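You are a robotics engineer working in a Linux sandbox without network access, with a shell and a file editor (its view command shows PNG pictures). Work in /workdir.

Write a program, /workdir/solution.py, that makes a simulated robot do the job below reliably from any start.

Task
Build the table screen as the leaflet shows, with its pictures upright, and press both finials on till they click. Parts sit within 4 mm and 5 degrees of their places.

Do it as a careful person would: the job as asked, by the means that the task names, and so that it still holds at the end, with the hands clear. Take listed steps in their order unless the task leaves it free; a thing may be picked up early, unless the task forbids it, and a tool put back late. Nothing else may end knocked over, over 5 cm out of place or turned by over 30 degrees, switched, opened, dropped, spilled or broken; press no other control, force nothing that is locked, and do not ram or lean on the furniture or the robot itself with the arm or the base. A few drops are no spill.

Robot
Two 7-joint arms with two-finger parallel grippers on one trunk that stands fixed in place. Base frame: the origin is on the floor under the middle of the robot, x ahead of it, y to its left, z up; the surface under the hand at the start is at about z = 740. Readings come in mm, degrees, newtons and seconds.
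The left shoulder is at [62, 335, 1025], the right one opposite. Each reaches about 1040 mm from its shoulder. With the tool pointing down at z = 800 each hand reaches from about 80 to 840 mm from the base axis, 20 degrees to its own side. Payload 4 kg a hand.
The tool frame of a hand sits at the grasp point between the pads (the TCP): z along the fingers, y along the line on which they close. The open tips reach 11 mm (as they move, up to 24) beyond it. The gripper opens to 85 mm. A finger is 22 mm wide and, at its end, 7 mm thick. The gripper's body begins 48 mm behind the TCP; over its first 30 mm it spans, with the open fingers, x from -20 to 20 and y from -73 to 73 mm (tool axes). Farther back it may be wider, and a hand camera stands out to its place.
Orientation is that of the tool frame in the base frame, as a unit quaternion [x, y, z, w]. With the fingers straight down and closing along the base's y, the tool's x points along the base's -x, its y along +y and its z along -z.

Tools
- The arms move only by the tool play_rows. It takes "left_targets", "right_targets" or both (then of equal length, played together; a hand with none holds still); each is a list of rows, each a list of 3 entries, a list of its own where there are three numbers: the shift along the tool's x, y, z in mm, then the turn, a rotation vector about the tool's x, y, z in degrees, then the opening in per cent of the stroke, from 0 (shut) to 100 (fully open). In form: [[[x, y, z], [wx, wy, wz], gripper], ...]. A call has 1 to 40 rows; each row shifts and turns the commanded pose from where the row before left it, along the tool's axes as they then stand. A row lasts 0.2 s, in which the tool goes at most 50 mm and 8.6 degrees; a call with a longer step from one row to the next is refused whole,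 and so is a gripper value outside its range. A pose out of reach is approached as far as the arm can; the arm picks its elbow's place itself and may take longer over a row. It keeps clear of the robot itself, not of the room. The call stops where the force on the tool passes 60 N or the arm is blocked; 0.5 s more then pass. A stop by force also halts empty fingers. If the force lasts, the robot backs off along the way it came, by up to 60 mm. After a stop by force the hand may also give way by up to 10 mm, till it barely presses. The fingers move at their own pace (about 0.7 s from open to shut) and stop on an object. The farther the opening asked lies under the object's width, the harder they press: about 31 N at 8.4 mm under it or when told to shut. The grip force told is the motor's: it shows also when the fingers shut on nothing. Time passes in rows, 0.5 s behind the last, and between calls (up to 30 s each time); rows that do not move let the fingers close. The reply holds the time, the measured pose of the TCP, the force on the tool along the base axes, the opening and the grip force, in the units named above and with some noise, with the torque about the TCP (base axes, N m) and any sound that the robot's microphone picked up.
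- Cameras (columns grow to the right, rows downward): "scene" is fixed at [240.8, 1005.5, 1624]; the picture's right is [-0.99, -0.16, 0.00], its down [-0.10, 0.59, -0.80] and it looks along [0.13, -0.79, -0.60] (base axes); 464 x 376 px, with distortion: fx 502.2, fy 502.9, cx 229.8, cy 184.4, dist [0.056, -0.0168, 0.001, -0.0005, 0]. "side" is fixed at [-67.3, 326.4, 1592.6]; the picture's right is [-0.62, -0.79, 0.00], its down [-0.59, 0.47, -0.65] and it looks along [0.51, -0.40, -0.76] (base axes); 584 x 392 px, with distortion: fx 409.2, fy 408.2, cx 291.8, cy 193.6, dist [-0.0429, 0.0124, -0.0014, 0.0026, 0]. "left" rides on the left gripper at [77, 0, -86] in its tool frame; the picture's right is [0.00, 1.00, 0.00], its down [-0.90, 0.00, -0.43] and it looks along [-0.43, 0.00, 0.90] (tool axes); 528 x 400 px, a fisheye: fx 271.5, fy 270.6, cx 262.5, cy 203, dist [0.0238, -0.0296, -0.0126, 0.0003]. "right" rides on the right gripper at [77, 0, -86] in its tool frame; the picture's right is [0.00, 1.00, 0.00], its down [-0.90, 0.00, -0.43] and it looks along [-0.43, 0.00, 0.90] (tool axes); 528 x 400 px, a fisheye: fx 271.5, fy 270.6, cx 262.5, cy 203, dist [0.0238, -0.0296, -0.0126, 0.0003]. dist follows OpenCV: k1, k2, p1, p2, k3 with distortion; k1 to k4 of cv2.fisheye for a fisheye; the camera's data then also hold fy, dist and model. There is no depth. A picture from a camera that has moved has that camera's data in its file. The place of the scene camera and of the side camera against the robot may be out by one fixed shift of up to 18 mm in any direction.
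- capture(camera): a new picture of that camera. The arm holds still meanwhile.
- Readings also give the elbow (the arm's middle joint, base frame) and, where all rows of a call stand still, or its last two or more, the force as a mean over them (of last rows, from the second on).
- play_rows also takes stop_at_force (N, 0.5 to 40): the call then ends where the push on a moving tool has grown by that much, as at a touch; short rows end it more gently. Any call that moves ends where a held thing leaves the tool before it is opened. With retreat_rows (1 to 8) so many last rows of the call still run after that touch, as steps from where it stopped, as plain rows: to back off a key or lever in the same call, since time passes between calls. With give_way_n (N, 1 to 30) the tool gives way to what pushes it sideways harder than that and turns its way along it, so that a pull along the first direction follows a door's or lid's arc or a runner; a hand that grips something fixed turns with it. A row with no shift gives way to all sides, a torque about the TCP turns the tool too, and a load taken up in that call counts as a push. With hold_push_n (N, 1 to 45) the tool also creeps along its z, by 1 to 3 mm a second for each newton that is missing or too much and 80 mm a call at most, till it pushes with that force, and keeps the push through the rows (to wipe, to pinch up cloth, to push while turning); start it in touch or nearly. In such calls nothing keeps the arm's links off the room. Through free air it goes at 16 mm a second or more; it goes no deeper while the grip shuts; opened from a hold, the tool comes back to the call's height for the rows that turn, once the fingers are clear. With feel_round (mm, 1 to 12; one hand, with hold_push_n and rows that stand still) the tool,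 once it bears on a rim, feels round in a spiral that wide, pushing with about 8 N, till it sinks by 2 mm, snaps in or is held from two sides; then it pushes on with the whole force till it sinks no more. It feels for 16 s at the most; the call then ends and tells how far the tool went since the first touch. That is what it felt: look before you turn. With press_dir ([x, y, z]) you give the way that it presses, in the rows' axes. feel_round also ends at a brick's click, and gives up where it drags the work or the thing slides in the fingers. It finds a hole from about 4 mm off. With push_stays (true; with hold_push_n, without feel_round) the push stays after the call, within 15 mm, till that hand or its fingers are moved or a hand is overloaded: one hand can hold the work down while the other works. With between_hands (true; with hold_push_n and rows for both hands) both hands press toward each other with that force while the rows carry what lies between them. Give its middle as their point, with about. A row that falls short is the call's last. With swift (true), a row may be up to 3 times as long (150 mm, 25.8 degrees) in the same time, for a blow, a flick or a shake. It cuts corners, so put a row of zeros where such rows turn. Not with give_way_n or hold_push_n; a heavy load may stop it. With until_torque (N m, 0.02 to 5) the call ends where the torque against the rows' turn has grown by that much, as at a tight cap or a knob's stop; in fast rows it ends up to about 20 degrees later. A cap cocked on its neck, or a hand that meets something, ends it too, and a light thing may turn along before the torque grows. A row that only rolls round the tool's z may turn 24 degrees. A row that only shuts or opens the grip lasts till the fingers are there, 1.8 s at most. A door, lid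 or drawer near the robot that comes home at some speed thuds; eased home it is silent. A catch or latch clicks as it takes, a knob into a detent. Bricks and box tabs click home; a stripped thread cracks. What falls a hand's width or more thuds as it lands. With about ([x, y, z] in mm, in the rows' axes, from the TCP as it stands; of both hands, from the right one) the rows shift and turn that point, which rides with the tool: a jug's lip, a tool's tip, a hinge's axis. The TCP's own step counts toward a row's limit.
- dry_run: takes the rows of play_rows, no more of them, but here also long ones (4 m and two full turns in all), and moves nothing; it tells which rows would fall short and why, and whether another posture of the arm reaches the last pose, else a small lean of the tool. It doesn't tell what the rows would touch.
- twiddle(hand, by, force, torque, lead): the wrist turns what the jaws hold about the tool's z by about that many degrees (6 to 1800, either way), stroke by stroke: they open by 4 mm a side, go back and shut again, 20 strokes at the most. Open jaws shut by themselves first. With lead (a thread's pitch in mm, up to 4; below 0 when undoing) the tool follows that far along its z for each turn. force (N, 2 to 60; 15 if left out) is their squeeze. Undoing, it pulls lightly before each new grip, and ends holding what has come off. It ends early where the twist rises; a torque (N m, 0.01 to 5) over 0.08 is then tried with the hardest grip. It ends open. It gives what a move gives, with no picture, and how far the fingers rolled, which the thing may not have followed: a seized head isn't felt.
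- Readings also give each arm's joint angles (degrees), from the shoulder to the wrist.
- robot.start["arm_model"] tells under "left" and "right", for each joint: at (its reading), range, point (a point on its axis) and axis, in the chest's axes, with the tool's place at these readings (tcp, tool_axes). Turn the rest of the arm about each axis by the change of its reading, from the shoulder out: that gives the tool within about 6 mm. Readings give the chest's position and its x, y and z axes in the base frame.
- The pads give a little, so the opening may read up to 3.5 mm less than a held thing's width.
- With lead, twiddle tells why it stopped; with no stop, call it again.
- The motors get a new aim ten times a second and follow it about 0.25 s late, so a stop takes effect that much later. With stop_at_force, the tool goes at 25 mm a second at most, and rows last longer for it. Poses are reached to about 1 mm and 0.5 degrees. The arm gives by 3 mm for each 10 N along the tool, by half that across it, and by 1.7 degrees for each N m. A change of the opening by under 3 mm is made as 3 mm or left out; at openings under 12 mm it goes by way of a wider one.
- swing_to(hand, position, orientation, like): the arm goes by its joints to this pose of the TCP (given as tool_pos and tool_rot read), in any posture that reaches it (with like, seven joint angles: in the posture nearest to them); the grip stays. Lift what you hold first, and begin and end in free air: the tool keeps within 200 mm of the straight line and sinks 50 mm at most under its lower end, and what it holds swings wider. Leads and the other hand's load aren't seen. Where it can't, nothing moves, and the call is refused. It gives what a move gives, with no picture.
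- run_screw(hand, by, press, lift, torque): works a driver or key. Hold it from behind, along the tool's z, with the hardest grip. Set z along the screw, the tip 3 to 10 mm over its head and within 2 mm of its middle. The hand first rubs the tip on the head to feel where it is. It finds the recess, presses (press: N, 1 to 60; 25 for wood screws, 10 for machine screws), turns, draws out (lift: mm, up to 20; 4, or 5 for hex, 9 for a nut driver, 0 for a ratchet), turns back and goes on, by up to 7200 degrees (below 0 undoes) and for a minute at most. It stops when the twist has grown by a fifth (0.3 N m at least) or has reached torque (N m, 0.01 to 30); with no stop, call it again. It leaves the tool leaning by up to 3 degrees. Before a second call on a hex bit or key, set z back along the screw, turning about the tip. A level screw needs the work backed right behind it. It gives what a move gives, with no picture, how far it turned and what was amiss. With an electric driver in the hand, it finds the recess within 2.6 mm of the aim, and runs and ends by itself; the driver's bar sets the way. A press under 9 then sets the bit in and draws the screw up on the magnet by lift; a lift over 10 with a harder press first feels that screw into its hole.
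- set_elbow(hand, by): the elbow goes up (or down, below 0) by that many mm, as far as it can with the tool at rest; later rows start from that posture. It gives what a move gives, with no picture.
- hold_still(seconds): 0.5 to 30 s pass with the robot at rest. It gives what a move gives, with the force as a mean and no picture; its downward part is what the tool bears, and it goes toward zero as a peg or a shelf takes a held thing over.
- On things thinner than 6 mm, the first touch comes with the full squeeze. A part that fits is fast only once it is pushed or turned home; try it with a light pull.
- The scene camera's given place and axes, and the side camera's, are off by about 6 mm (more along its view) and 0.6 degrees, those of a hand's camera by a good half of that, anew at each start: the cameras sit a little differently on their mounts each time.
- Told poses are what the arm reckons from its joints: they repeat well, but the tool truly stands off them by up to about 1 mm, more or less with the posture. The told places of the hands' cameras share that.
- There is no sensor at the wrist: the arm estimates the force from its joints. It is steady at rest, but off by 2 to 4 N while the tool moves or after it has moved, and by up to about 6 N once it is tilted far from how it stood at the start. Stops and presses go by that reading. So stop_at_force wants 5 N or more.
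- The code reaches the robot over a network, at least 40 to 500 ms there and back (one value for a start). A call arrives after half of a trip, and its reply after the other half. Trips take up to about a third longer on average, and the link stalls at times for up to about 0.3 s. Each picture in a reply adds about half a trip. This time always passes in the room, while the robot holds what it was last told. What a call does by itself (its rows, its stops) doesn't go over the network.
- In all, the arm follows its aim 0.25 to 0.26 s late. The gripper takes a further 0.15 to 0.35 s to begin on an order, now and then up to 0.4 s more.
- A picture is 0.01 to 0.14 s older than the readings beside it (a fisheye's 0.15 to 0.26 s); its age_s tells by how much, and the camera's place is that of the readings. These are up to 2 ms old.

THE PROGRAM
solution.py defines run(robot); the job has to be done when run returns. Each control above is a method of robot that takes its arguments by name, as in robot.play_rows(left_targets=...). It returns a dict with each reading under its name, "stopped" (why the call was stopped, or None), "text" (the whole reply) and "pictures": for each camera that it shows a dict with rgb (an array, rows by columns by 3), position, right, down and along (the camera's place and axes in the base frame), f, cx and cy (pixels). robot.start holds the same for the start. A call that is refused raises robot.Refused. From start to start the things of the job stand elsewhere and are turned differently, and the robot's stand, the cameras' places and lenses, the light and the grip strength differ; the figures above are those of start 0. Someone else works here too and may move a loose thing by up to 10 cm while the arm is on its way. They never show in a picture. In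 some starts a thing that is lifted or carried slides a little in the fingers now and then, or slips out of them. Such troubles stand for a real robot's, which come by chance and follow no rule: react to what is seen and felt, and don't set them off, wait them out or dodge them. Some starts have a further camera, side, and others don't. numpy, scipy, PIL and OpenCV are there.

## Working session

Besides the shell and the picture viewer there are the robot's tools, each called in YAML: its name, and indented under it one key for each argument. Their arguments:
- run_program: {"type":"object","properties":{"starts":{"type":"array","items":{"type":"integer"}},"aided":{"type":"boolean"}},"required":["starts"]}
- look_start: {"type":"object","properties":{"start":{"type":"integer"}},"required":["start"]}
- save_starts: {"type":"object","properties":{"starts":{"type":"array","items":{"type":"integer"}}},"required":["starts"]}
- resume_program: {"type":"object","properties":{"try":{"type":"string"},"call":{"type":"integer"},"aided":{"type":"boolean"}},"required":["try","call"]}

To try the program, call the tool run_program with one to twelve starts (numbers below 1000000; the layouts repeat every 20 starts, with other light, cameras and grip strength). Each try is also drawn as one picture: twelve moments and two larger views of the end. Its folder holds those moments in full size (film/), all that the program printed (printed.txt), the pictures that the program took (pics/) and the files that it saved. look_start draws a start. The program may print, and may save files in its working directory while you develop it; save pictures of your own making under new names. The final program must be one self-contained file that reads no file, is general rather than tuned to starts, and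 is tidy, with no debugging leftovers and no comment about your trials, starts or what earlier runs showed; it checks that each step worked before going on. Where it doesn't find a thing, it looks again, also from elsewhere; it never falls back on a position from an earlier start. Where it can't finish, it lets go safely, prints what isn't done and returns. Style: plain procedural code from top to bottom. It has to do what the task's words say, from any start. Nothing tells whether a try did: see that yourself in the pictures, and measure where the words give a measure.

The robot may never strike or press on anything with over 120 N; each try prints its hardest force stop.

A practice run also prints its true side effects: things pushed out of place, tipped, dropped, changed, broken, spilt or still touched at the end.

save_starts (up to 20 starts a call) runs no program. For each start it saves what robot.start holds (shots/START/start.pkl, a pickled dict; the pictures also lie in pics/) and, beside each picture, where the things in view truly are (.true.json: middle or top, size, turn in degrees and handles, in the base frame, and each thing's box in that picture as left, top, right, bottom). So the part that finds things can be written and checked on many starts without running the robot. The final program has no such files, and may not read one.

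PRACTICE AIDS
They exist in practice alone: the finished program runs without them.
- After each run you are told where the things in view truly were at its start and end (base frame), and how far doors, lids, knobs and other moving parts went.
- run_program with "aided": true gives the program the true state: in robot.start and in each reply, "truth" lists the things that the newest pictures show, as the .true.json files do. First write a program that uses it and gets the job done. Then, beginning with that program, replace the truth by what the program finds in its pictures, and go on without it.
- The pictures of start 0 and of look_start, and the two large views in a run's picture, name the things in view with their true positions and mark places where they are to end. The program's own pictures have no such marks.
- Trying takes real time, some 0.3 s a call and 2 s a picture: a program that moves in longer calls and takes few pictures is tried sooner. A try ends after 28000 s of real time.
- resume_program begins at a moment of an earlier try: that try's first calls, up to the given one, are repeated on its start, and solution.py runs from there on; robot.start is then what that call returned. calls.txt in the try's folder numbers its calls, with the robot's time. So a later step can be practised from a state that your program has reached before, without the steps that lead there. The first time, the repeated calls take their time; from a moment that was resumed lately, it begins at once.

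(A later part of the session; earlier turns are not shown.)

```bash
cd /workdir; timeout 570 tools/mockall.sh 2>&1 | cut -c1-200 | tail -30
```

```text
1 ok cpu 28 sim 721 calls 268 swings 54 bra:r0/2 bra:r8/3 bra:r0/3 bra:r0/3 pos:r0/3 pos:r0/2 nar:l8/3 mid:l8/1 plu:l0/1 top:l8/1 fin:l90/3 fin:r90/3
0 ok cpu 28 sim 765 calls 296 swings 56 bra:r0/2 bra:r8/1 bra:r8/2 bra:r0/2 pos:r0/3 pos:r0/2 nar:l8/3 mid:l8/1 plu:l0/1 top:l0/2 fin:r75/4 LAY_DOWN fin:r90/3
3 ok cpu 18 sim 700 calls 273 swings 57 bra:r0/2 bra:r8/2 bra:r8/3 bra:r0/2 pos:r0/2 pos:r0/3 nar:l8/3 mid:l8/1 plu:l0/2 top:l0/2 fin:r90/4 fin:r75/3
2 ok cpu 22 sim 723 calls 277 swings 56 bra:r0/2 bra:r0/2 bra:r8/2 bra:r0/1 pos:r0/3 pos:r0/2 nar:l8/3 mid:l8/3 plu:l0/1 top:l0/1 fin:r90/4 fin:r90/3
5 ok cpu 26 sim 702 calls 275 swings 58 bra:r0/2 bra:r0/3 bra:r8/3 bra:r0/3 pos:r0/3 pos:r0/3 nar:l8/3 mid:l8/1 plu:l0/1 top:l0/1 fin:r90/4 fin:r90/4
4 ok cpu 37 sim 760 calls 304 swings 58 bra:r0/2 bra:r0/1 bra:r8/2 bra:r0/2 pos:r16/3 pos:r0/2 nar:l8/3 mid:l8/1 plu:l0/2 top:l0/3 fin:r75/4 LAY_DOWN fin:r90/4
6 ok cpu 41 sim 793 calls 309 swings 58 bra:r0/2 bra:r8/2 bra:r8/3 bra:r0/1 pos:r0/2 pos:r0/3 nar:l8/3 mid:l8/1 plu:l0/2 top:l8/1 LAY_DOWN fin:r90/3 LAY_DOWN fin:r75/3
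8 ok cpu 27 sim 769 calls 288 swings 65 bra:r0/2 bra:r0/3 bra:r0/3 bra:r0/1 pos:r0/2 pos:r0/5 nar:l8/3 mid:l8/1 plu:l0/3 top:l0/1 fin:r90/4 fin:r90/4
7 ok cpu 68 sim 778 calls 299 swings 61 bra:r0/2 bra:r8/3 bra:r0/2 bra:r0/4 pos:r0/4 pos:r0/2 nar:l8/3 mid:l0/1 plu:l0/1 top:l0/3 HAND_OVER LAY_DOWN fin:l75/2 fin:r90/4
9 ok cpu 25 sim 751 calls 282 swings 56 bra:r0/2 bra:r0/1 bra:r8/2 bra:r0/1 pos:r0/3 pos:r0/2 nar:l8/3 mid:l8/3 plu:l0/3 top:l0/2 fin:r90/3 fin:r90/3
10 ok cpu 27 sim 762 calls 291 swings 59 bra:r0/2 bra:r8/2 bra:r8/2 bra:r0/2 pos:r0/3 pos:r0/2 nar:l8/3 mid:l8/1 plu:l0/1 top:l0/3 fin:r75/4 fin:r90/4
11 ok cpu 30 sim 797 calls 301 swings 64 bra:r0/2 bra:r8/3 bra:r8/4 bra:r0/4 pos:r0/2 pos:r0/3 nar:l8/3 mid:l8/1 plu:l0/4 top:l0/1 fin:r90/3 LAY_DOWN fin:r90/4
12 ok cpu 37 sim 805 calls 312 swings 65 bra:r0/2 bra:r8/3 bra:r8/2 bra:r0/1 pos:r0/2 pos:r0/2 nar:l8/3 mid:l8/5 plu:l0/1 HAND_OVERTrue top:r0/3 fin:r75/3 LAY_DOWN fin:r90/4
13 ok cpu 38 sim 825 calls 300 swings 65 bra:r0/2 bra:r8/3 bra:r0/2 bra:r0/3 pos:r0/3 pos:r0/2 nar:l8/4 mid:l8/2 plu:l0/2 top:l0/2 fin:r75/3 LAY_DOWN fin:r90/4
14 ok cpu 28 sim 738 calls 290 swings 56 bra:r0/2 bra:r0/3 bra:r8/2 bra:r0/1 pos:r0/2 pos:r8/4 nar:l8/3 mid:l8/1 plu:l0/2 top:l0/1 fin:r90/3 LAY_DOWN fin:r75/3
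16 ok cpu 25 sim 743 calls 282 swings 60 bra:r0/3 bra:r8/1 bra:r8/2 bra:r0/1 pos:r0/4 pos:r0/3 nar:l8/3 mid:l8/1 plu:l0/1 top:l0/2 fin:r90/4 fin:r90/4
15 ok cpu 34 sim 842 calls 303 swings 65 bra:r0/2 bra:r8/3 bra:r0/2 bra:r0/3 pos:r0/2 pos:r0/2 nar:l8/3 mid:l0/3 plu:l0/3 top:l8/5 fin:l90/3 LAY_DOWN fin:r90/4
17 ok cpu 32 sim 779 calls 295 swings 59 bra:r0/2 bra:r8/1 bra:r8/3 bra:r0/1 pos:r0/2 pos:r0/2 nar:l8/3 mid:l8/3 plu:l0/1 HAND_OVERTrue top:r0/2 fin:r90/4 fin:r90/4
18 ok cpu 32 sim 792 calls 298 swings 67 bra:r0/2 bra:r8/3 bra:r8/2 bra:r0/3 pos:r0/2 pos:r0/3 nar:l8/3 mid:l8/3 plu:l0/4 top:l0/1 fin:r90/4 LAY_DOWN fin:r90/4
19 ok cpu 28 sim 736 calls 283 swings 61 bra:r0/3 bra:r0/1 bra:r8/4 bra:r0/1 pos:r0/3 pos:r0/4 nar:l8/3 mid:l8/1 plu:l0/1 top:l0/1 fin:r90/2 fin:l90/3
```

```bash
cd /workdir; tools/build.sh
```

```text
2121 solution.py
```

run_program:
  starts: [161,162,163,164,165,166,167,168,169,170,171,172]
  aided: true

```text
start 161: the program ran to its end; ended at 1041 s after 516 calls; force stops 0; side effects: none; picture: runs/029_start161/film.png
truly, at the start (base frame, mm): screen base middle [329.0, 21.0, 756.0], turned -33.0 degrees; carved brace middle [406.0, -197.0, 789.0], turned -94.0 degrees; carved brace middle [402.0, -259.0, 789.0], turned -94.0 degrees; carved brace middle [398.0, -320.0, 789.0], turned -94.0 degrees; carved brace middle [393.0, -382.0, 789.0], turned -94.0 degrees; grooved post middle [492.0, -246.0, 851.0], turned 176.0 degrees; grooved post middle [485.0, -346.0, 851.0], turned 176.0 degrees; narrow panel middle [457.0, 366.0, 769.0], turned -96.0 degrees; middle rail middle [397.0, 373.0, 756.0], turned -96.0 degrees; plum blossom panel middle [526.0, 359.0, 801.0], turned -96.0 degrees; top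 rail middle [320.0, 291.0, 767.0], turned -85.0 degrees; brass finial middle [350.0, -190.0, 758.0], turned -109.0 degrees; brass finial middle [569.0, -290.0, 749.0], turned -156.0 degrees; screen leaflet middle [775.0, 25.0, 873.0], turned -95.0 degrees; post board middle [418.0, -291.0, 755.0], turned -94.0 degrees; panel board middle [432.0, 369.0, 751.0], turned -96.0 degrees
truly, at the end (base frame, mm): screen base middle [329.0, 22.0, 756.0], turned -33.0 degrees; carved brace middle [414.0, 6.0, 798.0], turned -33.0 degrees; carved brace middle [378.0, -50.0, 798.0], turned 147.0 degrees; carved brace middle [280.0, 93.0, 798.0], turned -33.0 degrees; carved brace middle [244.0, 37.0, 798.0], turned 147.0 degrees; grooved post middle [396.0, -22.0, 854.0], turned 147.0 degrees; grooved post middle [262.0, 65.0, 854.0], turned -33.0 degrees; narrow panel middle [329.0, 22.0, 793.0], turned -33.0 degrees; middle rail middle [328.0, 22.0, 820.0], turned -33.0 degrees; plum blossom panel middle [329.0, 21.0, 879.0], turned 147.0 degrees; top rail middle [329.0, 21.0, 951.0], turned -33.0 degrees; brass finial middle [259.0, 67.0, 960.0], turned 35.0 degrees; brass finial middle [399.0, -24.0, 960.0], turned 79.0 degrees; post board middle [418.0, -291.0, 755.0], turned -94.0 degrees; panel board middle [432.0, 369.0, 751.0], turned -96.0 degrees
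Trying again: the plum panel has slid in the fingers
The screen is built.
real 1272 cpu 135 sim 1040.5

start 162: the program ran to its end; ended at 1026 s after 505 calls; force stops 0; side effects: none; picture: runs/029_start162/film.png
truly, at the start (base frame, mm): screen base middle [336.0, 67.0, 756.0], turned -164.0 degrees; carved brace middle [428.0, -233.0, 789.0], turned -100.0 degrees; carved brace middle [418.0, -294.0, 789.0], turned -100.0 degrees; carved brace middle [407.0, -355.0, 789.0], turned -100.0 degrees; carved brace middle [396.0, -416.0, 789.0], turned -100.0 degrees; grooved post middle [508.0, -290.0, 851.0], turned 170.0 degrees; grooved post middle [491.0, -389.0, 851.0], turned 170.0 degrees; narrow panel middle [457.0, 332.0, 769.0], turned -89.0 degrees; middle rail middle [397.0, 369.0, 756.0], turned 70.0 degrees; plum blossom panel middle [527.0, 333.0, 801.0], turned -89.0 degrees; top rail middle [332.0, 330.0, 767.0], turned -89.0 degrees; brass finial middle [482.0, -441.0, 758.0], turned 104.0 degrees; brass finial middle [481.0, -244.0, 758.0], turned 160.0 degrees; post board middle [431.0, -327.0, 755.0], turned -100.0 degrees; panel board middle [432.0, 332.0, 751.0], turned -89.0 degrees; screen leaflet middle [750.0, -67.0, 873.0], turned -110.0 degrees
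truly, at the end (base frame, mm): screen base middle [336.0, 67.0, 756.0], turned -164.0 degrees; carved brace middle [268.0, 13.0, 798.0], turned -164.0 degrees; carved brace middle [250.0, 77.0, 798.0], turned 16.0 degrees; carved brace middle [422.0, 58.0, 798.0], turned -164.0 degrees; carved brace middle [403.0, 121.0, 798.0], turned 16.0 degrees; grooved post middle [259.0, 45.0, 855.0], turned 16.0 degrees; grooved post middle [412.0, 89.0, 855.0], turned -164.0 degrees; narrow panel middle [336.0, 68.0, 793.0], turned 16.0 degrees; middle rail middle [336.0, 67.0, 820.0], turned -164.0 degrees; plum blossom panel middle [336.0, 67.0, 879.0], turned -164.0 degrees; top rail middle [336.0, 67.0, 951.0], turned -164.0 degrees; brass finial middle [256.0, 44.0, 960.0], turned -81.0 degrees; brass finial middle [416.0, 90.0, 960.0], turned -111.0 degrees; post board middle [430.0, -328.0, 755.0], turned -100.0 degrees; panel board middle [432.0, 332.0, 751.0], turned -89.0 degrees
The screen is built.
real 1200 cpu 126 sim 1025.7

start 163: the program ran to its end; ended at 983 s after 540 calls; force stops 0; side effects: none; picture: runs/029_start163/film.png
truly, at the start (base frame, mm): screen base middle [377.0, 5.0, 756.0], turned 61.0 degrees; carved brace middle [465.0, -253.0, 789.0], turned -90.0 degrees; carved brace middle [465.0, -315.0, 789.0], turned -90.0 degrees; carved brace middle [465.0, -377.0, 789.0], turned -90.0 degrees; carved brace middle [465.0, -439.0, 789.0], turned -90.0 degrees; grooved post middle [554.0, -296.0, 851.0], turned 180.0 degrees; grooved post middle [554.0, -396.0, 851.0], turned 180.0 degrees; narrow panel middle [519.0, 370.0, 769.0], turned -88.0 degrees; middle rail middle [484.0, 292.0, 756.0], turned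 90.0 degrees; plum blossom panel middle [589.0, 373.0, 801.0], turned -88.0 degrees; top rail middle [361.0, 299.0, 765.0], turned 67.0 degrees; brass finial middle [593.0, -442.0, 758.0], turned 13.0 degrees; brass finial middle [503.0, -408.0, 758.0], turned -40.0 degrees; post board middle [484.0, -346.0, 755.0], turned -90.0 degrees; screen leaflet middle [803.0, -77.0, 873.0], turned -98.0 degrees
truly, at the end (base frame, mm): screen base middle [376.0, 5.0, 756.0], turned 62.0 degrees; carved brace middle [385.0, 91.0, 798.0], turned 62.0 degrees; carved brace middle [443.0, 60.0, 798.0], turned -119.0 degrees; carved brace middle [309.0, -49.0, 798.0], turned 62.0 degrees; carved brace middle [367.0, -81.0, 798.0], turned -119.0 degrees; grooved post middle [414.0, 76.0, 855.0], turned -118.0 degrees; grooved post middle [338.0, -65.0, 855.0], turned 62.0 degrees; narrow panel middle [376.0, 6.0, 793.0], turned -118.0 degrees; middle rail middle [376.0, 5.0, 820.0], turned -118.0 degrees; plum blossom panel middle [376.0, 5.0, 879.0], turned 62.0 degrees; top rail middle [376.0, 5.0, 951.0], turned -118.0 degrees; brass finial middle [415.0, 79.0, 960.0], turned -81.0 degrees; brass finial middle [336.0, -68.0, 960.0], turned -36.0 degrees; post board middle [484.0, -346.0, 755.0], turned -90.0 degrees; panel board middle [494.0, 369.0, 751.0], turned -88.0 degrees
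The screen is built.
real 1236 cpu 141 sim 982.5

start 164: the program ran to its end; ended at 1146 s after 546 calls; force stops 0; side effects: none; picture: runs/029_start164/film.png
truly, at the start (base frame, mm): screen base middle [479.0, 102.0, 756.0], turned -102.0 degrees; carved brace middle [468.0, -188.0, 789.0], turned -88.0 degrees; carved brace middle [470.0, -250.0, 789.0], turned -88.0 degrees; carved brace middle [473.0, -312.0, 789.0], turned -88.0 degrees; carved brace middle [475.0, -374.0, 789.0], turned -88.0 degrees; grooved post middle [558.0, -228.0, 851.0], turned -178.0 degrees; grooved post middle [562.0, -328.0, 851.0], turned -178.0 degrees; narrow panel middle [506.0, 415.0, 769.0], turned -88.0 degrees; middle rail middle [456.0, 330.0, 756.0], turned -84.0 degrees; plum blossom panel middle [575.0, 417.0, 801.0], turned -88.0 degrees; top rail middle [381.0, 411.0, 767.0], turned -88.0 degrees; brass finial middle [619.0, -214.0, 751.0], turned -37.0 degrees; brass finial middle [385.0, -249.0, 758.0], turned -8.0 degrees; post board middle [490.0, -280.0, 755.0], turned -88.0 degrees; screen leaflet middle [796.0, 44.0, 873.0], turned -103.0 degrees; panel board middle [481.0, 414.0, 751.0], turned -88.0 degrees
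truly, at the end (base frame, mm): screen base middle [478.0, 103.0, 756.0], turned -101.0 degrees; carved brace middle [495.0, 18.0, 798.0], turned -101.0 degrees; carved brace middle [430.0, 31.0, 798.0], turned 79.0 degrees; carved brace middle [525.0, 175.0, 798.0], turned -101.0 degrees; carved brace middle [460.0, 188.0, 798.0], turned 79.0 degrees; grooved post middle [463.0, 24.0, 855.0], turned 79.0 degrees; grooved post middle [493.0, 181.0, 854.0], turned -101.0 degrees; narrow panel middle [478.0, 103.0, 793.0], turned -101.0 degrees; middle rail middle [478.0, 103.0, 820.0], turned -101.0 degrees; plum blossom panel middle [478.0, 103.0, 879.0], turned -101.0 degrees; top rail middle [478.0, 103.0, 951.0], turned -101.0 degrees; brass finial middle [494.0, 185.0, 960.0], turned -138.0 degrees; brass finial middle [462.0, 20.0, 960.0], turned -93.0 degrees; panel board middle [480.0, 414.0, 751.0], turned -88.0 degrees; post board middle [490.0, -280.0, 755.0], turned -88.0 degrees
The screen is built.
real 1426 cpu 171 sim 1145.8

start 165: the program ran to its end; ended at 1347 s after 664 calls; force stops 0; side effects: none; picture: runs/029_start165/film.png
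truly, at the start (base frame, mm): screen base middle [498.0, 10.0, 756.0], turned 15.0 degrees; carved brace middle [486.0, -240.0, 789.0], turned -97.0 degrees; carved brace middle [478.0, -302.0, 789.0], turned -97.0 degrees; carved brace middle [470.0, -363.0, 789.0], turned -97.0 degrees; carved brace middle [463.0, -425.0, 789.0], turned -97.0 degrees; grooved post middle [568.0, -294.0, 851.0], turned 173.0 degrees; grooved post middle [556.0, -393.0, 851.0], turned 173.0 degrees; narrow panel middle [509.0, 379.0, 769.0], turned -86.0 degrees; middle rail middle [450.0, 422.0, 756.0], turned 71.0 degrees; plum blossom panel middle [579.0, 384.0, 801.0], turned -86.0 degrees; top rail middle [385.0, 242.0, 765.0], turned 12.0 degrees; brass finial middle [648.0, -315.0, 749.0], turned -168.0 degrees; brass finial middle [515.0, -379.0, 758.0], turned 146.0 degrees; post board middle [492.0, -335.0, 755.0], turned -97.0 degrees; panel board middle [484.0, 377.0, 751.0], turned -86.0 degrees; screen leaflet middle [799.0, -32.0, 873.0], turned -74.0 degrees
truly, at the end (base frame, mm): screen base middle [498.0, 10.0, 756.0], turned 15.0 degrees; carved brace middle [430.0, -43.0, 798.0], turned -165.0 degrees; carved brace middle [413.0, 21.0, 798.0], turned 15.0 degrees; carved brace middle [584.0, -2.0, 798.0], turned -165.0 degrees; carved brace middle [567.0, 62.0, 798.0], turned 15.0 degrees; grooved post middle [421.0, -11.0, 854.0], turned 15.0 degrees; grooved post middle [576.0, 30.0, 854.0], turned -165.0 degrees; narrow panel middle [499.0, 10.0, 793.0], turned 15.0 degrees; middle rail middle [499.0, 10.0, 820.0], turned -165.0 degrees; plum blossom panel middle [499.0, 9.0, 879.0], turned -165.0 degrees; top rail middle [499.0, 10.0, 951.0],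 turned 15.0 degrees; brass finial middle [579.0, 31.0, 960.0], turned 132.0 degrees; brass finial middle [418.0, -12.0, 960.0], turned -98.0 degrees; panel board middle [484.0, 377.0, 751.0], turned -86.0 degrees; post board middle [492.0, -335.0, 755.0], turned -97.0 degrees
Trying again: the plum panel slipped out of the left hand
Trying again: the top rail slipped out of the left hand
Trying again: the left hand holds 0 mm, which is not the top rail
The screen is built.
real 1535 cpu 197 sim 1347.2

start 166: the program ran to its end; ended at 1211 s after 624 calls; force stops 0; side effects: none; picture: runs/029_start166/film.png
truly, at the start (base frame, mm): screen base middle [404.0, 25.0, 756.0], turned 56.0 degrees; carved brace middle [427.0, -177.0, 789.0], turned -90.0 degrees; carved brace middle [427.0, -239.0, 789.0], turned -90.0 degrees; carved brace middle [427.0, -301.0, 789.0], turned -90.0 degrees; carved brace middle [427.0, -363.0, 789.0], turned -90.0 degrees; grooved post middle [515.0, -220.0, 851.0], turned -180.0 degrees; grooved post middle [515.0, -320.0, 851.0], turned -180.0 degrees; narrow panel middle [454.0, 327.0, 769.0], turned -83.0 degrees; middle rail middle [391.0, 336.0, 756.0], turned -98.0 degrees; plum blossom panel middle [524.0, 335.0, 801.0], turned -83.0 degrees; top rail middle [310.0, 422.0, 767.0], turned -112.0 degrees; brass finial middle [311.0, -292.0, 749.0], turned 76.0 degrees; brass finial middle [389.0, -326.0, 758.0], turned 121.0 degrees; post board middle [445.0, -270.0, 755.0], turned -90.0 degrees; screen leaflet middle [766.0, 27.0, 873.0], turned -104.0 degrees; panel board middle [430.0, 324.0, 751.0], turned -83.0 degrees
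truly, at the end (base frame, mm): screen base middle [404.0, 25.0, 756.0], turned 56.0 degrees; carved brace middle [387.0, -60.0, 798.0], turned -124.0 degrees; carved brace middle [332.0, -23.0, 798.0], turned 56.0 degrees; carved brace middle [476.0, 73.0, 798.0], turned -123.0 degrees; carved brace middle [421.0, 110.0, 798.0], turned 56.0 degrees; grooved post middle [360.0, -42.0, 854.0], turned 56.0 degrees; grooved post middle [448.0, 91.0, 854.0], turned -123.0 degrees; narrow panel middle [404.0, 25.0, 793.0], turned -124.0 degrees; middle rail middle [404.0, 24.0, 820.0], turned -124.0 degrees; plum blossom panel middle [404.0, 25.0, 879.0], turned -124.0 degrees; top rail middle [404.0, 25.0, 951.0], turned -124.0 degrees; brass finial middle [450.0, 94.0, 960.0], turned 48.0 degrees; brass finial middle [358.0, -45.0, 960.0], turned -87.0 degrees; post board middle [445.0, -270.0, 755.0], turned -90.0 degrees; panel board middle [430.0, 324.0, 751.0], turned -83.0 degrees
Trying again: the finial slipped out of the right hand
The screen is built.
real 1496 cpu 175 sim 1210.9

start 167: the program ran to its end; ended at 1349 s after 686 calls; force stops 0; side effects: none; picture: runs/029_start167/film.png
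truly, at the start (base frame, mm): screen base middle [438.0, -20.0, 756.0], turned -63.0 degrees; carved brace middle [477.0, -227.0, 789.0], turned -90.0 degrees; carved brace middle [477.0, -289.0, 789.0], turned -90.0 degrees; carved brace middle [477.0, -351.0, 789.0], turned -90.0 degrees; carved brace middle [477.0, -413.0, 789.0], turned -90.0 degrees; grooved post middle [565.0, -270.0, 851.0], turned -180.0 degrees; grooved post middle [565.0, -370.0, 851.0], turned -180.0 degrees; narrow panel middle [515.0, 345.0, 769.0], turned -100.0 degrees; middle rail middle [456.0, 356.0, 756.0], turned -100.0 degrees; plum blossom panel middle [584.0, 333.0, 801.0], turned -100.0 degrees; top rail middle [411.0, 319.0, 767.0], turned -104.0 degrees; brass finial middle [376.0, -362.0, 758.0], turned -86.0 degrees; brass finial middle [559.0, -211.0, 758.0], turned -28.0 degrees; post board middle [495.0, -320.0, 755.0], turned -90.0 degrees; panel board middle [491.0, 350.0, 751.0], turned -100.0 degrees; screen leaflet middle [794.0, -97.0, 873.0], turned -72.0 degrees
truly, at the end (base frame, mm): screen base middle [438.0, -20.0, 756.0], turned -63.0 degrees; carved brace middle [503.0, -76.0, 798.0], turned -63.0 degrees; carved brace middle [444.0, -106.0, 798.0], turned 117.0 degrees; carved brace middle [431.0, 66.0, 798.0], turned -63.0 degrees; carved brace middle [372.0, 36.0, 798.0], turned 117.0 degrees; grooved post middle [474.0, -91.0, 854.0], turned 116.0 degrees; grooved post middle [402.0, 52.0, 854.0], turned -63.0 degrees; narrow panel middle [437.0, -20.0, 793.0], turned -63.0 degrees; middle rail middle [438.0, -20.0, 820.0], turned -63.0 degrees; plum blossom panel middle [438.0, -19.0, 879.0], turned 117.0 degrees; top rail middle [438.0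, -20.0, 951.0], turned 117.0 degrees; brass finial middle [400.0, 55.0, 960.0], turned 125.0 degrees; brass finial middle [475.0, -95.0, 960.0], turned -115.0 degrees; post board middle [495.0, -320.0, 755.0], turned -90.0 degrees; panel board middle [491.0, 350.0, 751.0], turned -100.0 degrees
Trying again: the left hand holds 0 mm, which is not the middle rail
Trying again: the middle rail slipped out of the left hand
Trying again: the finial slipped out of the right hand
The screen is built.
real 1607 cpu 218 sim 1349.4

start 168: the program ran to its end; ended at 1147 s after 617 calls; force stops 0; side effects: none; picture: runs/029_start168/film.png
truly, at the start (base frame, mm): screen base middle [389.0, 112.0, 756.0], turned 16.0 degrees; carved brace middle [478.0, -99.0, 789.0], turned -106.0 degrees; carved brace middle [461.0, -159.0, 789.0], turned -106.0 degrees; carved brace middle [443.0, -218.0, 789.0], turned -106.0 degrees; carved brace middle [426.0, -278.0, 789.0], turned -106.0 degrees; grooved post middle [551.0, -165.0, 851.0], turned 164.0 degrees; grooved post middle [523.0, -261.0, 851.0], turned 164.0 degrees; narrow panel middle [520.0, 414.0, 769.0], turned -109.0 degrees; middle rail middle [460.0, 326.0, 756.0], turned 71.0 degrees; plum blossom panel middle [586.0, 391.0, 801.0], turned -109.0 degrees; top rail middle [423.0, 523.0, 767.0], turned -98.0 degrees; brass finial middle [371.0, -149.0, 758.0], turned 161.0 degrees; brass finial middle [397.0, -68.0, 758.0], turned -31.0 degrees; post board middle [470.0, -194.0, 755.0], turned -106.0 degrees; panel board middle [497.0, 423.0, 751.0], turned -109.0 degrees; screen leaflet middle [806.0, 157.0, 873.0], turned -85.0 degrees
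truly, at the end (base frame, mm): screen base middle [389.0, 111.0, 756.0], turned 17.0 degrees; carved brace middle [322.0, 56.0, 798.0], turned -164.0 degrees; carved brace middle [303.0, 120.0, 798.0], turned 16.0 degrees; carved brace middle [475.0, 102.0, 798.0], turned -163.0 degrees; carved brace middle [456.0, 166.0, 798.0], turned 17.0 degrees; grooved post middle [312.0, 88.0, 854.0], turned 16.0 degrees; grooved post middle [466.0, 134.0, 854.0], turned -164.0 degrees; narrow panel middle [390.0, 112.0, 793.0], turned 17.0 degrees; middle rail middle [389.0, 111.0, 820.0], turned -163.0 degrees; plum blossom panel middle [389.0, 111.0, 879.0], turned -164.0 degrees; top rail middle [389.0, 111.0, 951.0], turned -164.0 degrees; brass finial middle [309.0, 87.0, 960.0], turned -80.0 degrees; brass finial middle [469.0, 135.0, 960.0], turned 69.0 degrees; panel board middle [497.0, 423.0, 751.0], turned -109.0 degrees; post board middle [470.0, -194.0, 755.0], turned -106.0 degrees
Trying again: the post has slid in the fingers
Trying again: the plum panel has slid in the fingers
The screen is built.
real 1436 cpu 163 sim 1147.4

start 169: the program ran to its end; ended at 1257 s after 573 calls; force stops 0; side effects: none; picture: runs/029_start169/film.png
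truly, at the start (base frame, mm): screen base middle [503.0, 25.0, 756.0], turned -83.0 degrees; carved brace middle [449.0, -180.0, 789.0], turned -99.0 degrees; carved brace middle [439.0, -241.0, 789.0], turned -99.0 degrees; carved brace middle [428.0, -302.0, 789.0], turned -99.0 degrees; carved brace middle [418.0, -363.0, 789.0], turned -99.0 degrees; grooved post middle [529.0, -237.0, 851.0], turned 171.0 degrees; grooved post middle [513.0, -335.0, 851.0], turned 171.0 degrees; narrow panel middle [507.0, 388.0, 769.0], turned -106.0 degrees; middle rail middle [449.0, 405.0, 756.0], turned -106.0 degrees; plum blossom panel middle [574.0, 369.0, 801.0], turned -106.0 degrees; top rail middle [387.0, 424.0, 767.0], turned -106.0 degrees; brass finial middle [603.0, -344.0, 749.0], turned 153.0 degrees; brass finial middle [368.0, -427.0, 749.0], turned 79.0 degrees; post board middle [452.0, -274.0, 755.0], turned -99.0 degrees; screen leaflet middle [771.0, 96.0, 873.0], turned -86.0 degrees
truly, at the end (base frame, mm): screen base middle [503.0, 25.0, 756.0], turned -83.0 degrees; carved brace middle [545.0, -50.0, 798.0], turned -83.0 degrees; carved brace middle [479.0, -58.0, 798.0], turned 97.0 degrees; carved brace middle [527.0, 108.0, 798.0], turned -83.0 degrees; carved brace middle [461.0, 101.0, 798.0], turned 97.0 degrees; grooved post middle [512.0, -55.0, 854.0], turned 97.0 degrees; grooved post middle [494.0, 104.0, 854.0], turned -83.0 degrees; narrow panel middle [503.0, 25.0, 793.0], turned -83.0 degrees; middle rail middle [503.0, 25.0, 820.0], turned -83.0 degrees; plum blossom panel middle [503.0, 25.0, 879.0], turned -83.0 degrees; top rail middle [503.0, 25.0, 951.0], turned -83.0 degrees; brass finial middle [513.0, -58.0, 960.0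], turned 32.0 degrees; brass finial middle [493.0, 108.0, 960.0], turned -62.0 degrees; panel board middle [483.0, 395.0, 751.0], turned -106.0 degrees; post board middle [452.0, -274.0, 755.0], turned -99.0 degrees
Trying again: the right hand has no clear way
Trying again: the right hand has no clear way
Trying again: the right hand has no clear way
The screen is built.
real 1446 cpu 146 sim 1256.6

start 170: the program ran to its end; ended at 1975 s after 685 calls; force stops 0; side effects: none; picture: runs/029_start170/film.png
truly, at the start (base frame, mm): screen base middle [443.0, -91.0, 756.0], turned -101.0 degrees; carved brace middle [399.0, -255.0, 789.0], turned -85.0 degrees; carved brace middle [404.0, -317.0, 789.0], turned -85.0 degrees; carved brace middle [409.0, -379.0, 789.0], turned -85.0 degrees; carved brace middle [414.0, -440.0, 789.0], turned -85.0 degrees; grooved post middle [491.0, -291.0, 851.0], turned -175.0 degrees; grooved post middle [499.0, -390.0, 851.0], turned -175.0 degrees; narrow panel middle [454.0, 305.0, 769.0], turned -69.0 degrees; middle rail middle [370.0, 361.0, 756.0], turned 138.0 degrees; plum blossom panel middle [520.0, 330.0, 801.0], turned -69.0 degrees; top rail middle [337.0, 261.0, 767.0], turned -69.0 degrees; brass finial middle [454.0, -408.0, 758.0], turned -15.0 degrees; brass finial middle [504.0, -445.0, 758.0], turned -148.0 degrees; post board middle [425.0, -346.0, 755.0], turned -85.0 degrees; panel board middle [431.0, 296.0, 751.0], turned -69.0 degrees; screen leaflet middle [723.0, -55.0, 873.0], turned -84.0 degrees
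truly, at the end (base frame, mm): screen base middle [443.0, -91.0, 756.0], turned -101.0 degrees; carved brace middle [460.0, -176.0, 798.0], turned -101.0 degrees; carved brace middle [395.0, -163.0, 798.0], turned 79.0 degrees; carved brace middle [491.0, -19.0, 798.0], turned -101.0 degrees; carved brace middle [426.0, -6.0, 798.0], turned 79.0 degrees; grooved post middle [428.0, -170.0, 854.0], turned 79.0 degrees; grooved post middle [458.0, -13.0, 854.0], turned -101.0 degrees; narrow panel middle [442.0, -91.0, 793.0], turned -101.0 degrees; middle rail middle [443.0, -91.0, 820.0], turned -101.0 degrees; plum blossom panel middle [469.0, 298.0, 766.0], turned -63.0 degrees; top rail middle [337.0, 261.0, 767.0], turned -69.0 degrees; brass finial middle [455.0, -404.0, 758.0], turned 81.0 degrees; brass finial middle [502.0, -442.0, 758.0], turned 116.0 degrees; post board middle [425.0, -346.0, 755.0], turned -85.0 degrees; panel board middle [431.0, 296.0, 751.0], turned -69.0 degrees
Trying again: the plum panel slipped out of the left hand
Trying again: there is no way to take the plum panel
Trying again: there is no way to take the plum panel
Trying again: there is no way to take the plum panel
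Trying again: there is no way to take the plum panel
Trying again: there is no way to take the plum panel
Trying again: there is no way to take the plum panel
Trying again: there is no way to take the plum panel
Trying again: there is no way to take the plum panel
Trying again: there is no way to take the plum panel
Not done: plum panel, top rail, finial, finial
real 2020 cpu 461 sim 1975.0

start 171: the program ran to its end; ended at 1151 s after 543 calls; force stops 0; side effects: none; picture: runs/029_start171/film.png
truly, at the start (base frame, mm): screen base middle [464.0, 44.0, 756.0], turned 15.0 degrees; carved brace middle [458.0, -187.0, 789.0], turned -84.0 degrees; carved brace middle [464.0, -249.0, 789.0], turned -84.0 degrees; carved brace middle [471.0, -310.0, 789.0], turned -84.0 degrees; carved brace middle [477.0, -372.0, 789.0], turned -84.0 degrees; grooved post middle [550.0, -220.0, 851.0], turned -174.0 degrees; grooved post middle [560.0, -320.0, 851.0], turned -174.0 degrees; narrow panel middle [515.0, 333.0, 769.0], turned -101.0 degrees; middle rail middle [456.0, 345.0, 756.0], turned -101.0 degrees; plum blossom panel middle [584.0, 320.0, 801.0], turned -101.0 degrees; top rail middle [389.0, 390.0, 767.0], turned -101.0 degrees; brass finial middle [495.0, -94.0, 749.0], turned -67.0 degrees; brass finial middle [601.0, -336.0, 758.0], turned 81.0 degrees; post board middle [486.0, -277.0, 755.0], turned -84.0 degrees; screen leaflet middle [810.0, -45.0, 873.0], turned -107.0 degrees; panel board middle [491.0, 338.0, 751.0], turned -101.0 degrees
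truly, at the end (base frame, mm): screen base middle [464.0, 45.0, 756.0], turned 15.0 degrees; carved brace middle [395.0, -8.0, 798.0], turned -165.0 degrees; carved brace middle [378.0, 56.0, 798.0], turned 15.0 degrees; carved brace middle [549.0, 33.0, 798.0], turned -165.0 degrees; carved brace middle [533.0, 97.0, 798.0], turned 15.0 degrees; grooved post middle [386.0, 24.0, 854.0], turned 15.0 degrees; grooved post middle [541.0, 65.0, 854.0], turned -165.0 degrees; narrow panel middle [464.0, 45.0, 793.0], turned 15.0 degrees; middle rail middle [464.0, 45.0, 820.0], turned 14.0 degrees; plum blossom panel middle [464.0, 44.0, 879.0], turned -165.0 degrees; top rail middle [464.0, 45.0, 951.0], turned -165.0 degrees; brass finial middle [383.0, 23.0, 960.0], turned -98.0 degrees; brass finial middle [544.0, 66.0, 960.0], turned -68.0 degrees; post board middle [486.0, -277.0, 755.0], turned -84.0 degrees; panel board middle [491.0, 338.0, 751.0], turned -101.0 degrees
The screen is built.
real 1311 cpu 143 sim 1151.0

start 172: the program ran to its end; ended at 1313 s after 600 calls; force stops 0; side effects: none; picture: runs/029_start172/film.png
truly, at the start (base frame, mm): screen base middle [454.0, 5.0, 756.0], turned -30.0 degrees; carved brace middle [527.0, -227.0, 789.0], turned -90.0 degrees; carved brace middle [527.0, -289.0, 789.0], turned -90.0 degrees; carved brace middle [527.0, -351.0, 789.0], turned -90.0 degrees; carved brace middle [527.0, -413.0, 789.0], turned -90.0 degrees; grooved post middle [615.0, -270.0, 851.0], turned -180.0 degrees; grooved post middle [615.0, -370.0, 851.0], turned -180.0 degrees; narrow panel middle [571.0, 288.0, 769.0], turned -91.0 degrees; middle rail middle [511.0, 289.0, 756.0], turned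 -91.0 degrees; plum blossom panel middle [641.0, 287.0, 801.0], turned -91.0 degrees; top rail middle [382.0, 231.0, 751.0], turned 97.0 degrees; brass finial middle [444.0, -208.0, 758.0], turned 165.0 degrees; brass finial middle [411.0, -426.0, 749.0], turned 118.0 degrees; post board middle [545.0, -320.0, 755.0], turned -90.0 degrees; screen leaflet middle [809.0, -40.0, 873.0], turned -97.0 degrees; panel board middle [546.0, 288.0, 751.0], turned -91.0 degrees
truly, at the end (base frame, mm): screen base middle [455.0, 6.0, 756.0], turned -31.0 degrees; carved brace middle [540.0, -6.0, 798.0], turned -31.0 degrees; carved brace middle [506.0, -63.0, 798.0], turned 149.0 degrees; carved brace middle [403.0, 76.0, 798.0], turned -31.0 degrees; carved brace middle [369.0, 19.0, 798.0], turned 149.0 degrees; grooved post middle [524.0, -35.0, 854.0], turned 149.0 degrees; grooved post middle [386.0, 47.0, 854.0], turned -31.0 degrees; narrow panel middle [455.0, 7.0, 793.0], turned -31.0 degrees; middle rail middle [455.0, 6.0, 820.0], turned -31.0 degrees; plum blossom panel middle [455.0, 6.0, 879.0], turned 149.0 degrees; top rail middle [455.0, 6.0, 951.0], turned -31.0 degrees; brass finial middle [527.0, -37.0, 960.0], turned -129.0 degrees; brass finial middle [383.0, 49.0, 960.0], turned -114.0 degrees; post board middle [545.0, -320.0, 755.0], turned -90.0 degrees; panel board middle [546.0, 288.0, 751.0], turned -91.0 degrees
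The screen is built.
real 1386 cpu 126 sim 1312.8
```

```bash
cd /workdir; grep -n -B5 -A3 "holds 0 mm" runs/029_start165/notes.txt | head -12 | cut -c1-220; grep -n -B5 -A8 "holds 0 mm" runs/029_start167/notes.txt | head -16| cut -c1-220; grep -n -B3 -A1 "no clear way" runs/029_start169/notes.txt | cut -c1-170; grep -n -B4 -A6 "slipped" runs/029_start170/notes.txt | cut -c1-220
```

```text
70-[427 t838] stop: stopped in row 11 (left hand): the held thing left the tool; the commanded pose is now the measured one ['stopped in row 11 (left hand): the held thing left the tool; the commanded pose is now the mea
71-[427 t838] fit_part TROUBLE the top rail slipped out of the left hand
72-[455 t906] survey [('base', 0), ('brace', 0.87), ('brace', 0.86), ('brace', 0.88), ('brace', 0.91), ('post', 0.85), ('post', 0.88), ('narrow p', 0.79), ('middle r', 0.7), ('plum pan', 0.88), ('leaflet', 0.6), ('post b
73-[464 t942] around - top rail 0.0 0.63 d [-0.5  2.3 -0.  -7.4  0.2 -0.3] E[-0.2 -0.2  1.4] y0.3 t89.6/90 
74-[468 t967] close l top rail [1.38 0.05] 0.86 d [ 1.4  0.  -0.1 -0.   0.1  0. ] E[1.1 0.3 1.4] y0.3 t89.6/90 
75:[474 t978] close_on TROUBLE the left hand holds 0 mm, which is not the top rail
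76:[474 t978] fit_part TROUBLE the left hand holds 0 mm, which is not the top rail
77-[501 t1045] survey [('base', 0), ('brace', 0.87), ('brace', 0.86), ('brace', 0.88), ('brace', 0.91), ('post', 0.85), ('post', 0.88), ('narrow p', 0.79), ('middle r', 0.7), ('plum pan', 0.88), ('leaflet', 0.73), ('post
78-[510 t1069] around - top rail 0.0 0.69 d [ 0.6  0.   0.4 -1.3  0.  -0.5] E[0.4 0.1 0.7] y-0.1 t90.1/90 
79-[516 t1086] close l top rail [0.11 0.08] 0.87 d [ 0.1  0.   0.   0.  -0.1  0. ] E[0.5 0.1 0.7] y-0.2 t90.1/90 
267-[299 t543] stop: None ['head pan, tilt: [-1.3, 57.2]'] [[-1.0, 0.7, 1.2], [-1.7, 1.6, -0.8]]
268-[300 t545] stop: None ['head pan, tilt: [-1.3, 57.2]'] [[-0.6, 1.4, 1.6], [-1.8, 1.5, -0.8]]
269-[301 t546] stop: None ['head pan, tilt: [-1.3, 57.2]'] [[-0.7, 1.3, 1.5], [-1.8, 1.4, -0.7]]
270-[302 t548] stop: None ['head pan, tilt: [-1.3, 57.2]'] [[-0.8, 1.3, 1.6], [-1.7, 1.4, -0.8]]
271-[303 t551] stop: None ['head pan, tilt: [-1.3, 57.2]'] [[-0.9, 0.5, -2.3], [-1.7, 1.2, -0.8]]
272:[303 t551] close_on TROUBLE the left hand holds 0 mm, which is not the middle rail
273:[303 t551] fit_part TROUBLE the left hand holds 0 mm, which is not the middle rail
274-[304 t554] stop: None ['head pan, tilt: [-1.3, 57.2]'] [[1.1, 0.3, -2.1], [-1.8, 1.1, -0.8]]
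275-[305 t556] stop: None ['head pan, tilt: [-1.3, 57.2]'] [[-0.2, 1.0, -0.7], [-1.9, 1.1, -0.9]]
276-[306 t560] stop: None ['head pan, tilt: [-1.3, 57.2]'] [[-0.2, 1.5, -0.6], [-2.1, 1.1, -0.5]]
277-[307 t561] stop: None ['head pan, tilt: [-1.3, 57.2]'] [[0.0, 1.4, -0.6], [-2.2, 1.3, -0.5]]
278-[309 t565] stop: None ['head pan, tilt: [-1.3, 57.2]'] [[-1.0, -0.3, -1.7], [-2.1, 0.9, -0.5]]
279-[310 t566] stop: None ['head pan, tilt: [-1.3, 57.2]'] [[-1.1, -0.3, -1.7], [-2.1, 1.0, -0.4]]
280-[312 t577] stop: None ['head pan, tilt: [-1.3, 57.2]'] [[0.4, 2.0, -0.6], [-1.8, 0.2, -0.3]]
281-[313 t578] stop: None ['head pan, tilt: [-1.3, 57.2]'] [[0.3, 1.9, -0.5], [-1.8, 0.3, -0.5]]
34-[218 t435] seat r post 0.0 0.84 d [ 0.3 -0.2 -1.  -0.3  0.1  0.1] E[-1.7  2.7  0.4] y-0.2 t0.0/0 | base E[-1.2  2.1  0.5] y-0.2 t0.0/0 p[0. 0.]
35-[224 t448] close r post [0.94 0.65] 0.78 d [ 0.4  0.9  0.  -0.  -0.   0.6] E[-1.1  0.3  0.4] y0.7 t0.0/0 
36-[228 t455] grip r post 20.0 cost 0.0
37:[231 t473] seat_part TROUBLE the right hand has no clear way
38:[231 t473] fit_part TROUBLE the right hand has no clear way
39:[231 t473] seat_part TROUBLE the right hand has no clear way
40:[231 t473] fit_part TROUBLE the right hand has no clear way
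41:[231 t473] seat_part TROUBLE the right hand has no clear way
42:[231 t473] fit_part TROUBLE the right hand has no clear way
43-[244 t532] survey [('base', 0), ('leaflet', 0.81), ('post boa', 0.87), ('panel bo', 0.75), ('plum pan', 0.84), ('narrow p', 0.84), ('top rail', 0.64), ('middle r', 0.7
53-[346 t716] seat l middle rail 0.0 0.66 d [  0.6  -0.4 -23.2   0.   -0.3   0.3] E[0.3 1.9 0.3] y0.0 t0.1/0 | base E[0.2 2.  0.8] y0.0 t0.1/0 p[-0. -0.] p[ 0. -0.]
54-[352 t733] close l plum panel [1.29 0.04] 0.92 d [-1.   0.9 -0.   0.  -0.  -0. ] E[-1.3  0.4  0. ] y-0.5 t0.0/0 
55-[356 t741] grip l plum panel 5.6 cost 0.0
56-[358 t746] stop: stopped in row 4 (left hand): the held thing left the tool; the commanded pose is now the measured one ['stopped in row 4 (left hand): the held thing left the tool; the commanded pose is now the measu
57:[358 t746] seat_part TROUBLE the plum panel slipped out of the left hand
58:[358 t746] fit_part TROUBLE the plum panel slipped out of the left hand
59-[386 t821] survey [('base', 0), ('brace', 0.88), ('brace', 0.89), ('brace', 0.87), ('brace', 0.89), ('post', 0.83), ('post', 0.86), ('narrow p', 0.79), ('middle r', 0.73), ('leaflet', 0.78), ('post boa', 0.84), ('pane
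60-[395 t867] around - plum panel 0.0 0.62 d [ 0.4 -0.5  0.1  1.   0.3  0.7] E[-0.5  0.5 -0.5] y-0.1 t89.9/90 
61-[395 t867] fit_part TROUBLE there is no way to take the plum panel
62-[422 t955] survey [('base', 0), ('brace', 0.88), ('brace', 0.89), ('brace', 0.87), ('brace', 0.89), ('post', 0.83), ('post', 0.86), ('narrow p', 0.79), ('middle r', 0.73), ('leaflet', 0.8), ('post boa', 0.81), ('panel
63-[431 t995] around - plum panel 0.0 0.64 d [ 1.1 -1.5  0.4  0.7 -0.1 -1.4] E[-0.7  0.5 -0.5] y-0.2 t89.8/90 
64-[431 t995] fit_part TROUBLE there is no way to take the plum panel
```

```bash
cd /workdir; for d in runs/02[0-9]_*; do if ! grep -q "^DROP" $d/printed.txt 2>/dev/null; then echo "RUN"; grep -h "slipped out\|holds 0 mm" $d/printed.txt | sed -E 's/Trying again: //; s/ (out )?of the (left|right) hand//; s/the (left|right) hand //'; fi; done 2>/dev/null | sort | uniq -c; OMP_NUM_THREADS=1 python3 tools/last.py 029_start170:"plum panel":685
```

```text
     42 RUN
      1 holds 0 mm, which is not the middle rail
      1 holds 0 mm, which is not the top rail
      1 the brace slipped
      5 the finial slipped
      4 the middle rail slipped
      2 the narrow panel slipped
      3 the plum panel slipped
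      2 the top rail slipped
029_start170:plum panel:685 [677, 680, 683, 655, 661] {'centre': [469.0, 298.0, 766.0], 'yaw': -63.0, 'tilt': 90, 'foot_top_z': [763.0, 769.0]}
```

View /workdir/v/a.png

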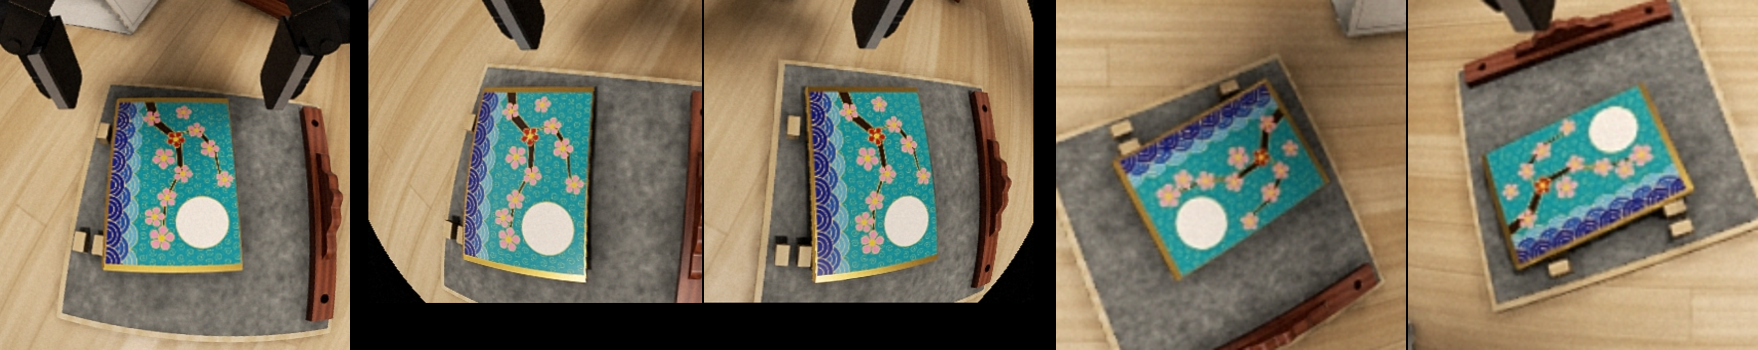

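```bash
cd /workdir; cat > /tmp/q4.py <<'E'
import sys; sys.path.insert(0,'/workdir/tools')
from dbg import *
import re
for d in sorted(glob.glob('/workdir/runs/0[12]*')):
    try: N=open(d+'/notes.txt').read()
    except Exception: continue
    for c in re.findall(r'\[(\d+) t\d+\] fit_part TROUBLE the plum panel slipped',N):
        L=pickle.load(open(d+'/log.pkl','rb')); c=int(c); T=None;B=None
        h=[x for x in('left','right') if L[c][2][x+'_gripper_width']<2][0]
        for i in range(c+2,min(len(L),c+45)):
            o=L[i][2]
            if isinstance(o,dict) and L[i][0]=='capture':
                for t in o.get('truth') or []:
                    if t['name'].startswith('plum') and T is None: T=t
                    if t['name']=='panel board': B=t
        if T:
            y=np.radians(B['yaw']+90); r=np.array(T['centre'])-B['centre']; rel=np.round([r[0]*np.cos(y)+r[1]*np.sin(y),-r[0]*np.sin(y)+r[1]*np.cos(y)])
            print(d[-12:],c,'DROP' if 'DROP plum' in N else 'nat ',np.round(L[c][2][h+'_tool_pos']),'->',T['centre'],'tilt',T['tilt'],T['foot_top_z'],'on board',rel)
E
python3 /tmp/q4.py; cat > /tmp/q5.py <<'E'
import sys; sys.path.insert(0,'/workdir/tools')
from dbg import *
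m=module(); R=Run(m,'029_start170'); sn=[s for s in R.S if s[0]=='survey' and s[1]>390][0]; R.restore(sn)
it=m.of_kind('plum panel')[0]; others=m.things_about(it); print(it['pose'])
for g in m.grasps('plum panel'):
    p=m.grasp_pose(it,g)
    if p[2,2]>-0.5: continue
    c=m.clearance(m.hand_at(p,g['width']),others)
    cs=[round(min(m.clearance(m.hand_at(one,6+s),others+[it]) for one in m.way_in(p)),1) for s in (16,10,6)]
    if c>0: print(g['point'],p[:3,2],p[:3,1],round(c,1),cs,[m.strain(h,[m.way_in(p)[-1],p],others) for h in m.HANDS])
E
python3 /tmp/q5.py | head -20
```

```text
/017_start19 341 nat  [ 589.  256. 1115.] -> [532.0, 268.0, 766.0] tilt 90 [763.0, 769.0] on board [36. -7.]
/024_start61 340 nat  [526. 358. 888.] -> [526.0, 356.0, 801.0] tilt 0 [749.0, 853.0] on board [95. -3.]
/025_start82 804 DROP [ 490.  232. 1116.] -> [450.0, 280.0, 766.0] tilt 90 [763.0, 769.0] on board [ 18. -52.]
/025_start84 440 nat  [ 575.  417. 1114.] -> [571.0, 418.0, 801.0] tilt 6 [749.0, 853.0] on board [91.  1.]
/025_start88 547 DROP [586. 391. 886.] -> [586.0, 391.0, 801.0] tilt 0 [749.0, 853.0] on board [95. -1.]
/025_start91 588 DROP [ 565.  229. 1053.] -> [506.0, 136.0, 791.0] tilt 90 [740.0, 843.0] on board [  53. -195.]
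/025_start96 563 DROP [ 683.  379. 1080.] -> [682.0, 373.0, 801.0] tilt 3 [749.0, 853.0] on board [93. -6.]
027_start140 631 nat  [ 536.  299. 1018.] -> [538.0, 297.0, 801.0] tilt 3 [749.0, 853.0] on board [95. -1.]
027_start141 424 DROP [ 417.   97. 1115.] -> [422.0, 65.0, 767.0] tilt 60 [739.0, 796.0] on board [  22. -303.]
027_start143 540 DROP [589. 372. 886.] -> [591.0, 373.0, 801.0] tilt 3 [749.0, 853.0] on board [97.  1.]
027_start144 759 DROP [ 569.  313. 1115.] -> [600.0, 266.0, 749.0] tilt 97 [740.0, 758.0] on board [ 115. -152.]
027_start148 631 DROP [586. 390. 887.] -> [584.0, 384.0, 801.0] tilt 0 [749.0, 853.0] on board [95. -9.]
029_start165 348 nat  [579. 384. 896.] -> [579.0, 385.0, 801.0] tilt 0 [749.0, 853.0] on board [95.  1.]
029_start170 358 nat  [ 519.  330. 1006.] -> [469.0, 298.0, 766.0] tilt 90 [763.0, 769.0] on board [ 36. -12.]
[[  0.45   0.01  -0.89 514.9 ]
 [ -0.89  -0.01  -0.45 322.04]
 [ -0.01   1.     0.   765.39]
 [  0.     0.     0.     1.  ]]
[68  0 52] [-0.38  0.75 -0.53] [-0.24  0.48  0.85] 2.2 [np.float64(-4.3), np.float64(-2.0), np.float64(-0.9)] [inf, np.float64(0.0)]
[68  0 52] [ 0.33  0.77 -0.54] [0.22 0.49 0.84] 1.4 [np.float64(-4.3), np.float64(-3.2), np.float64(-3.1)] [np.float64(2.0), np.float64(2.0)]
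[-68   0  12] [ 0.38 -0.74 -0.56] [-0.25  0.49 -0.83] 1.4 [np.float64(-3.9), np.float64(-2.8), np.float64(-2.6)] [np.float64(0.0), inf]
[68  0 52] [ 0.33  0.77 -0.54] [-0.22 -0.49 -0.84] 1.4 [np.float64(-8.5), np.float64(-8.5), np.float64(-8.5)] [np.float64(2.0), np.float64(2.0)]
[-68   0  12] [ 0.38 -0.74 -0.56] [ 0.25 -0.49  0.83] 1.4 [np.float64(-3.9), np.float64(-2.8), np.float64(-2.6)] [np.float64(0.0), inf]
[68  0 52] [-0.82 -0.17 -0.54] [ 0.53  0.12 -0.84] 2.2 [np.float64(-9.7), np.float64(-9.3), np.float64(-8.8)] [inf, inf]
[68  0 52] [-0.82 -0.17 -0.54] [-0.53 -0.12  0.84] 2.2 [np.float64(-9.7), np.float64(-9.3), np.float64(-8.8)] [inf, inf]
[68  0 52] [ 0.63  0.56 -0.54] [-0.41 -0.35 -0.84] 2.2 [np.float64(-9.7), np.float64(-9.3), np.float64(-8.8)] [np.float64(0.0), np.float64(0.0)]
[68  0 52] [ 0.63  0.56 -0.54] [0.41 0.35 0.84] 2.2 [np.float64(-9.7), np.float64(-9.3), np.float64(-8.8)] [np.float64(0.0), np.float64(0.0)]
[-68   0  12] [ 0.38 -0.74 -0.56] [-0.25  0.49 -0.83] 1.7 [np.float64(-2.4), np.float64(0.0), np.float64(-0.9)] [np.float64(0.0), inf]
[-68   0  12] [ 0.65 -0.51 -0.56] [-0.43  0.35 -0.83] 0.3 [np.float64(-3.9), np.float64(-2.8), np.float64(-2.8)] [np.float64(2.72730458666594), inf]
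[-68   0  12] [ 0.03 -0.83 -0.55] [-0.03  0.55 -0.83] 1.3 [np.float64(-3.9), np.float64(-2.8), np.float64(-2.8)] [np.float64(0.0), inf]
[-68   0  12] [ 0.38 -0.74 -0.56] [ 0.25 -0.49  0.83] 1.7 [np.float64(-2.4), np.float64(0.0), np.float64(-0.9)] [np.float64(0.0), inf]
[-68   0  12] [ 0.65 -0.51 -0.56] [ 0.43 -0.35  0.83] 0.3 [np.float64(-3.9), np.float64(-2.8), np.float64(-2.8)] [np.float64(2.708810503086271), inf]
[-68   0  12] [ 0.03 -0.83 -0.55] [ 0.03 -0.55  0.83] 1.3 [np.float64(-3.9), np.float64(-2.8), np.float64(-2.8)] [np.float64(0.0), inf]
[-68   0  12] [ 0.65 -0.51 -0.56] [-0.43  0.35 -0.83] 3.1 [np.float64(-2.4), np.float64(-1.7), np.float64(-2.8)] [np.float64(2.580557508709207), inf]
```

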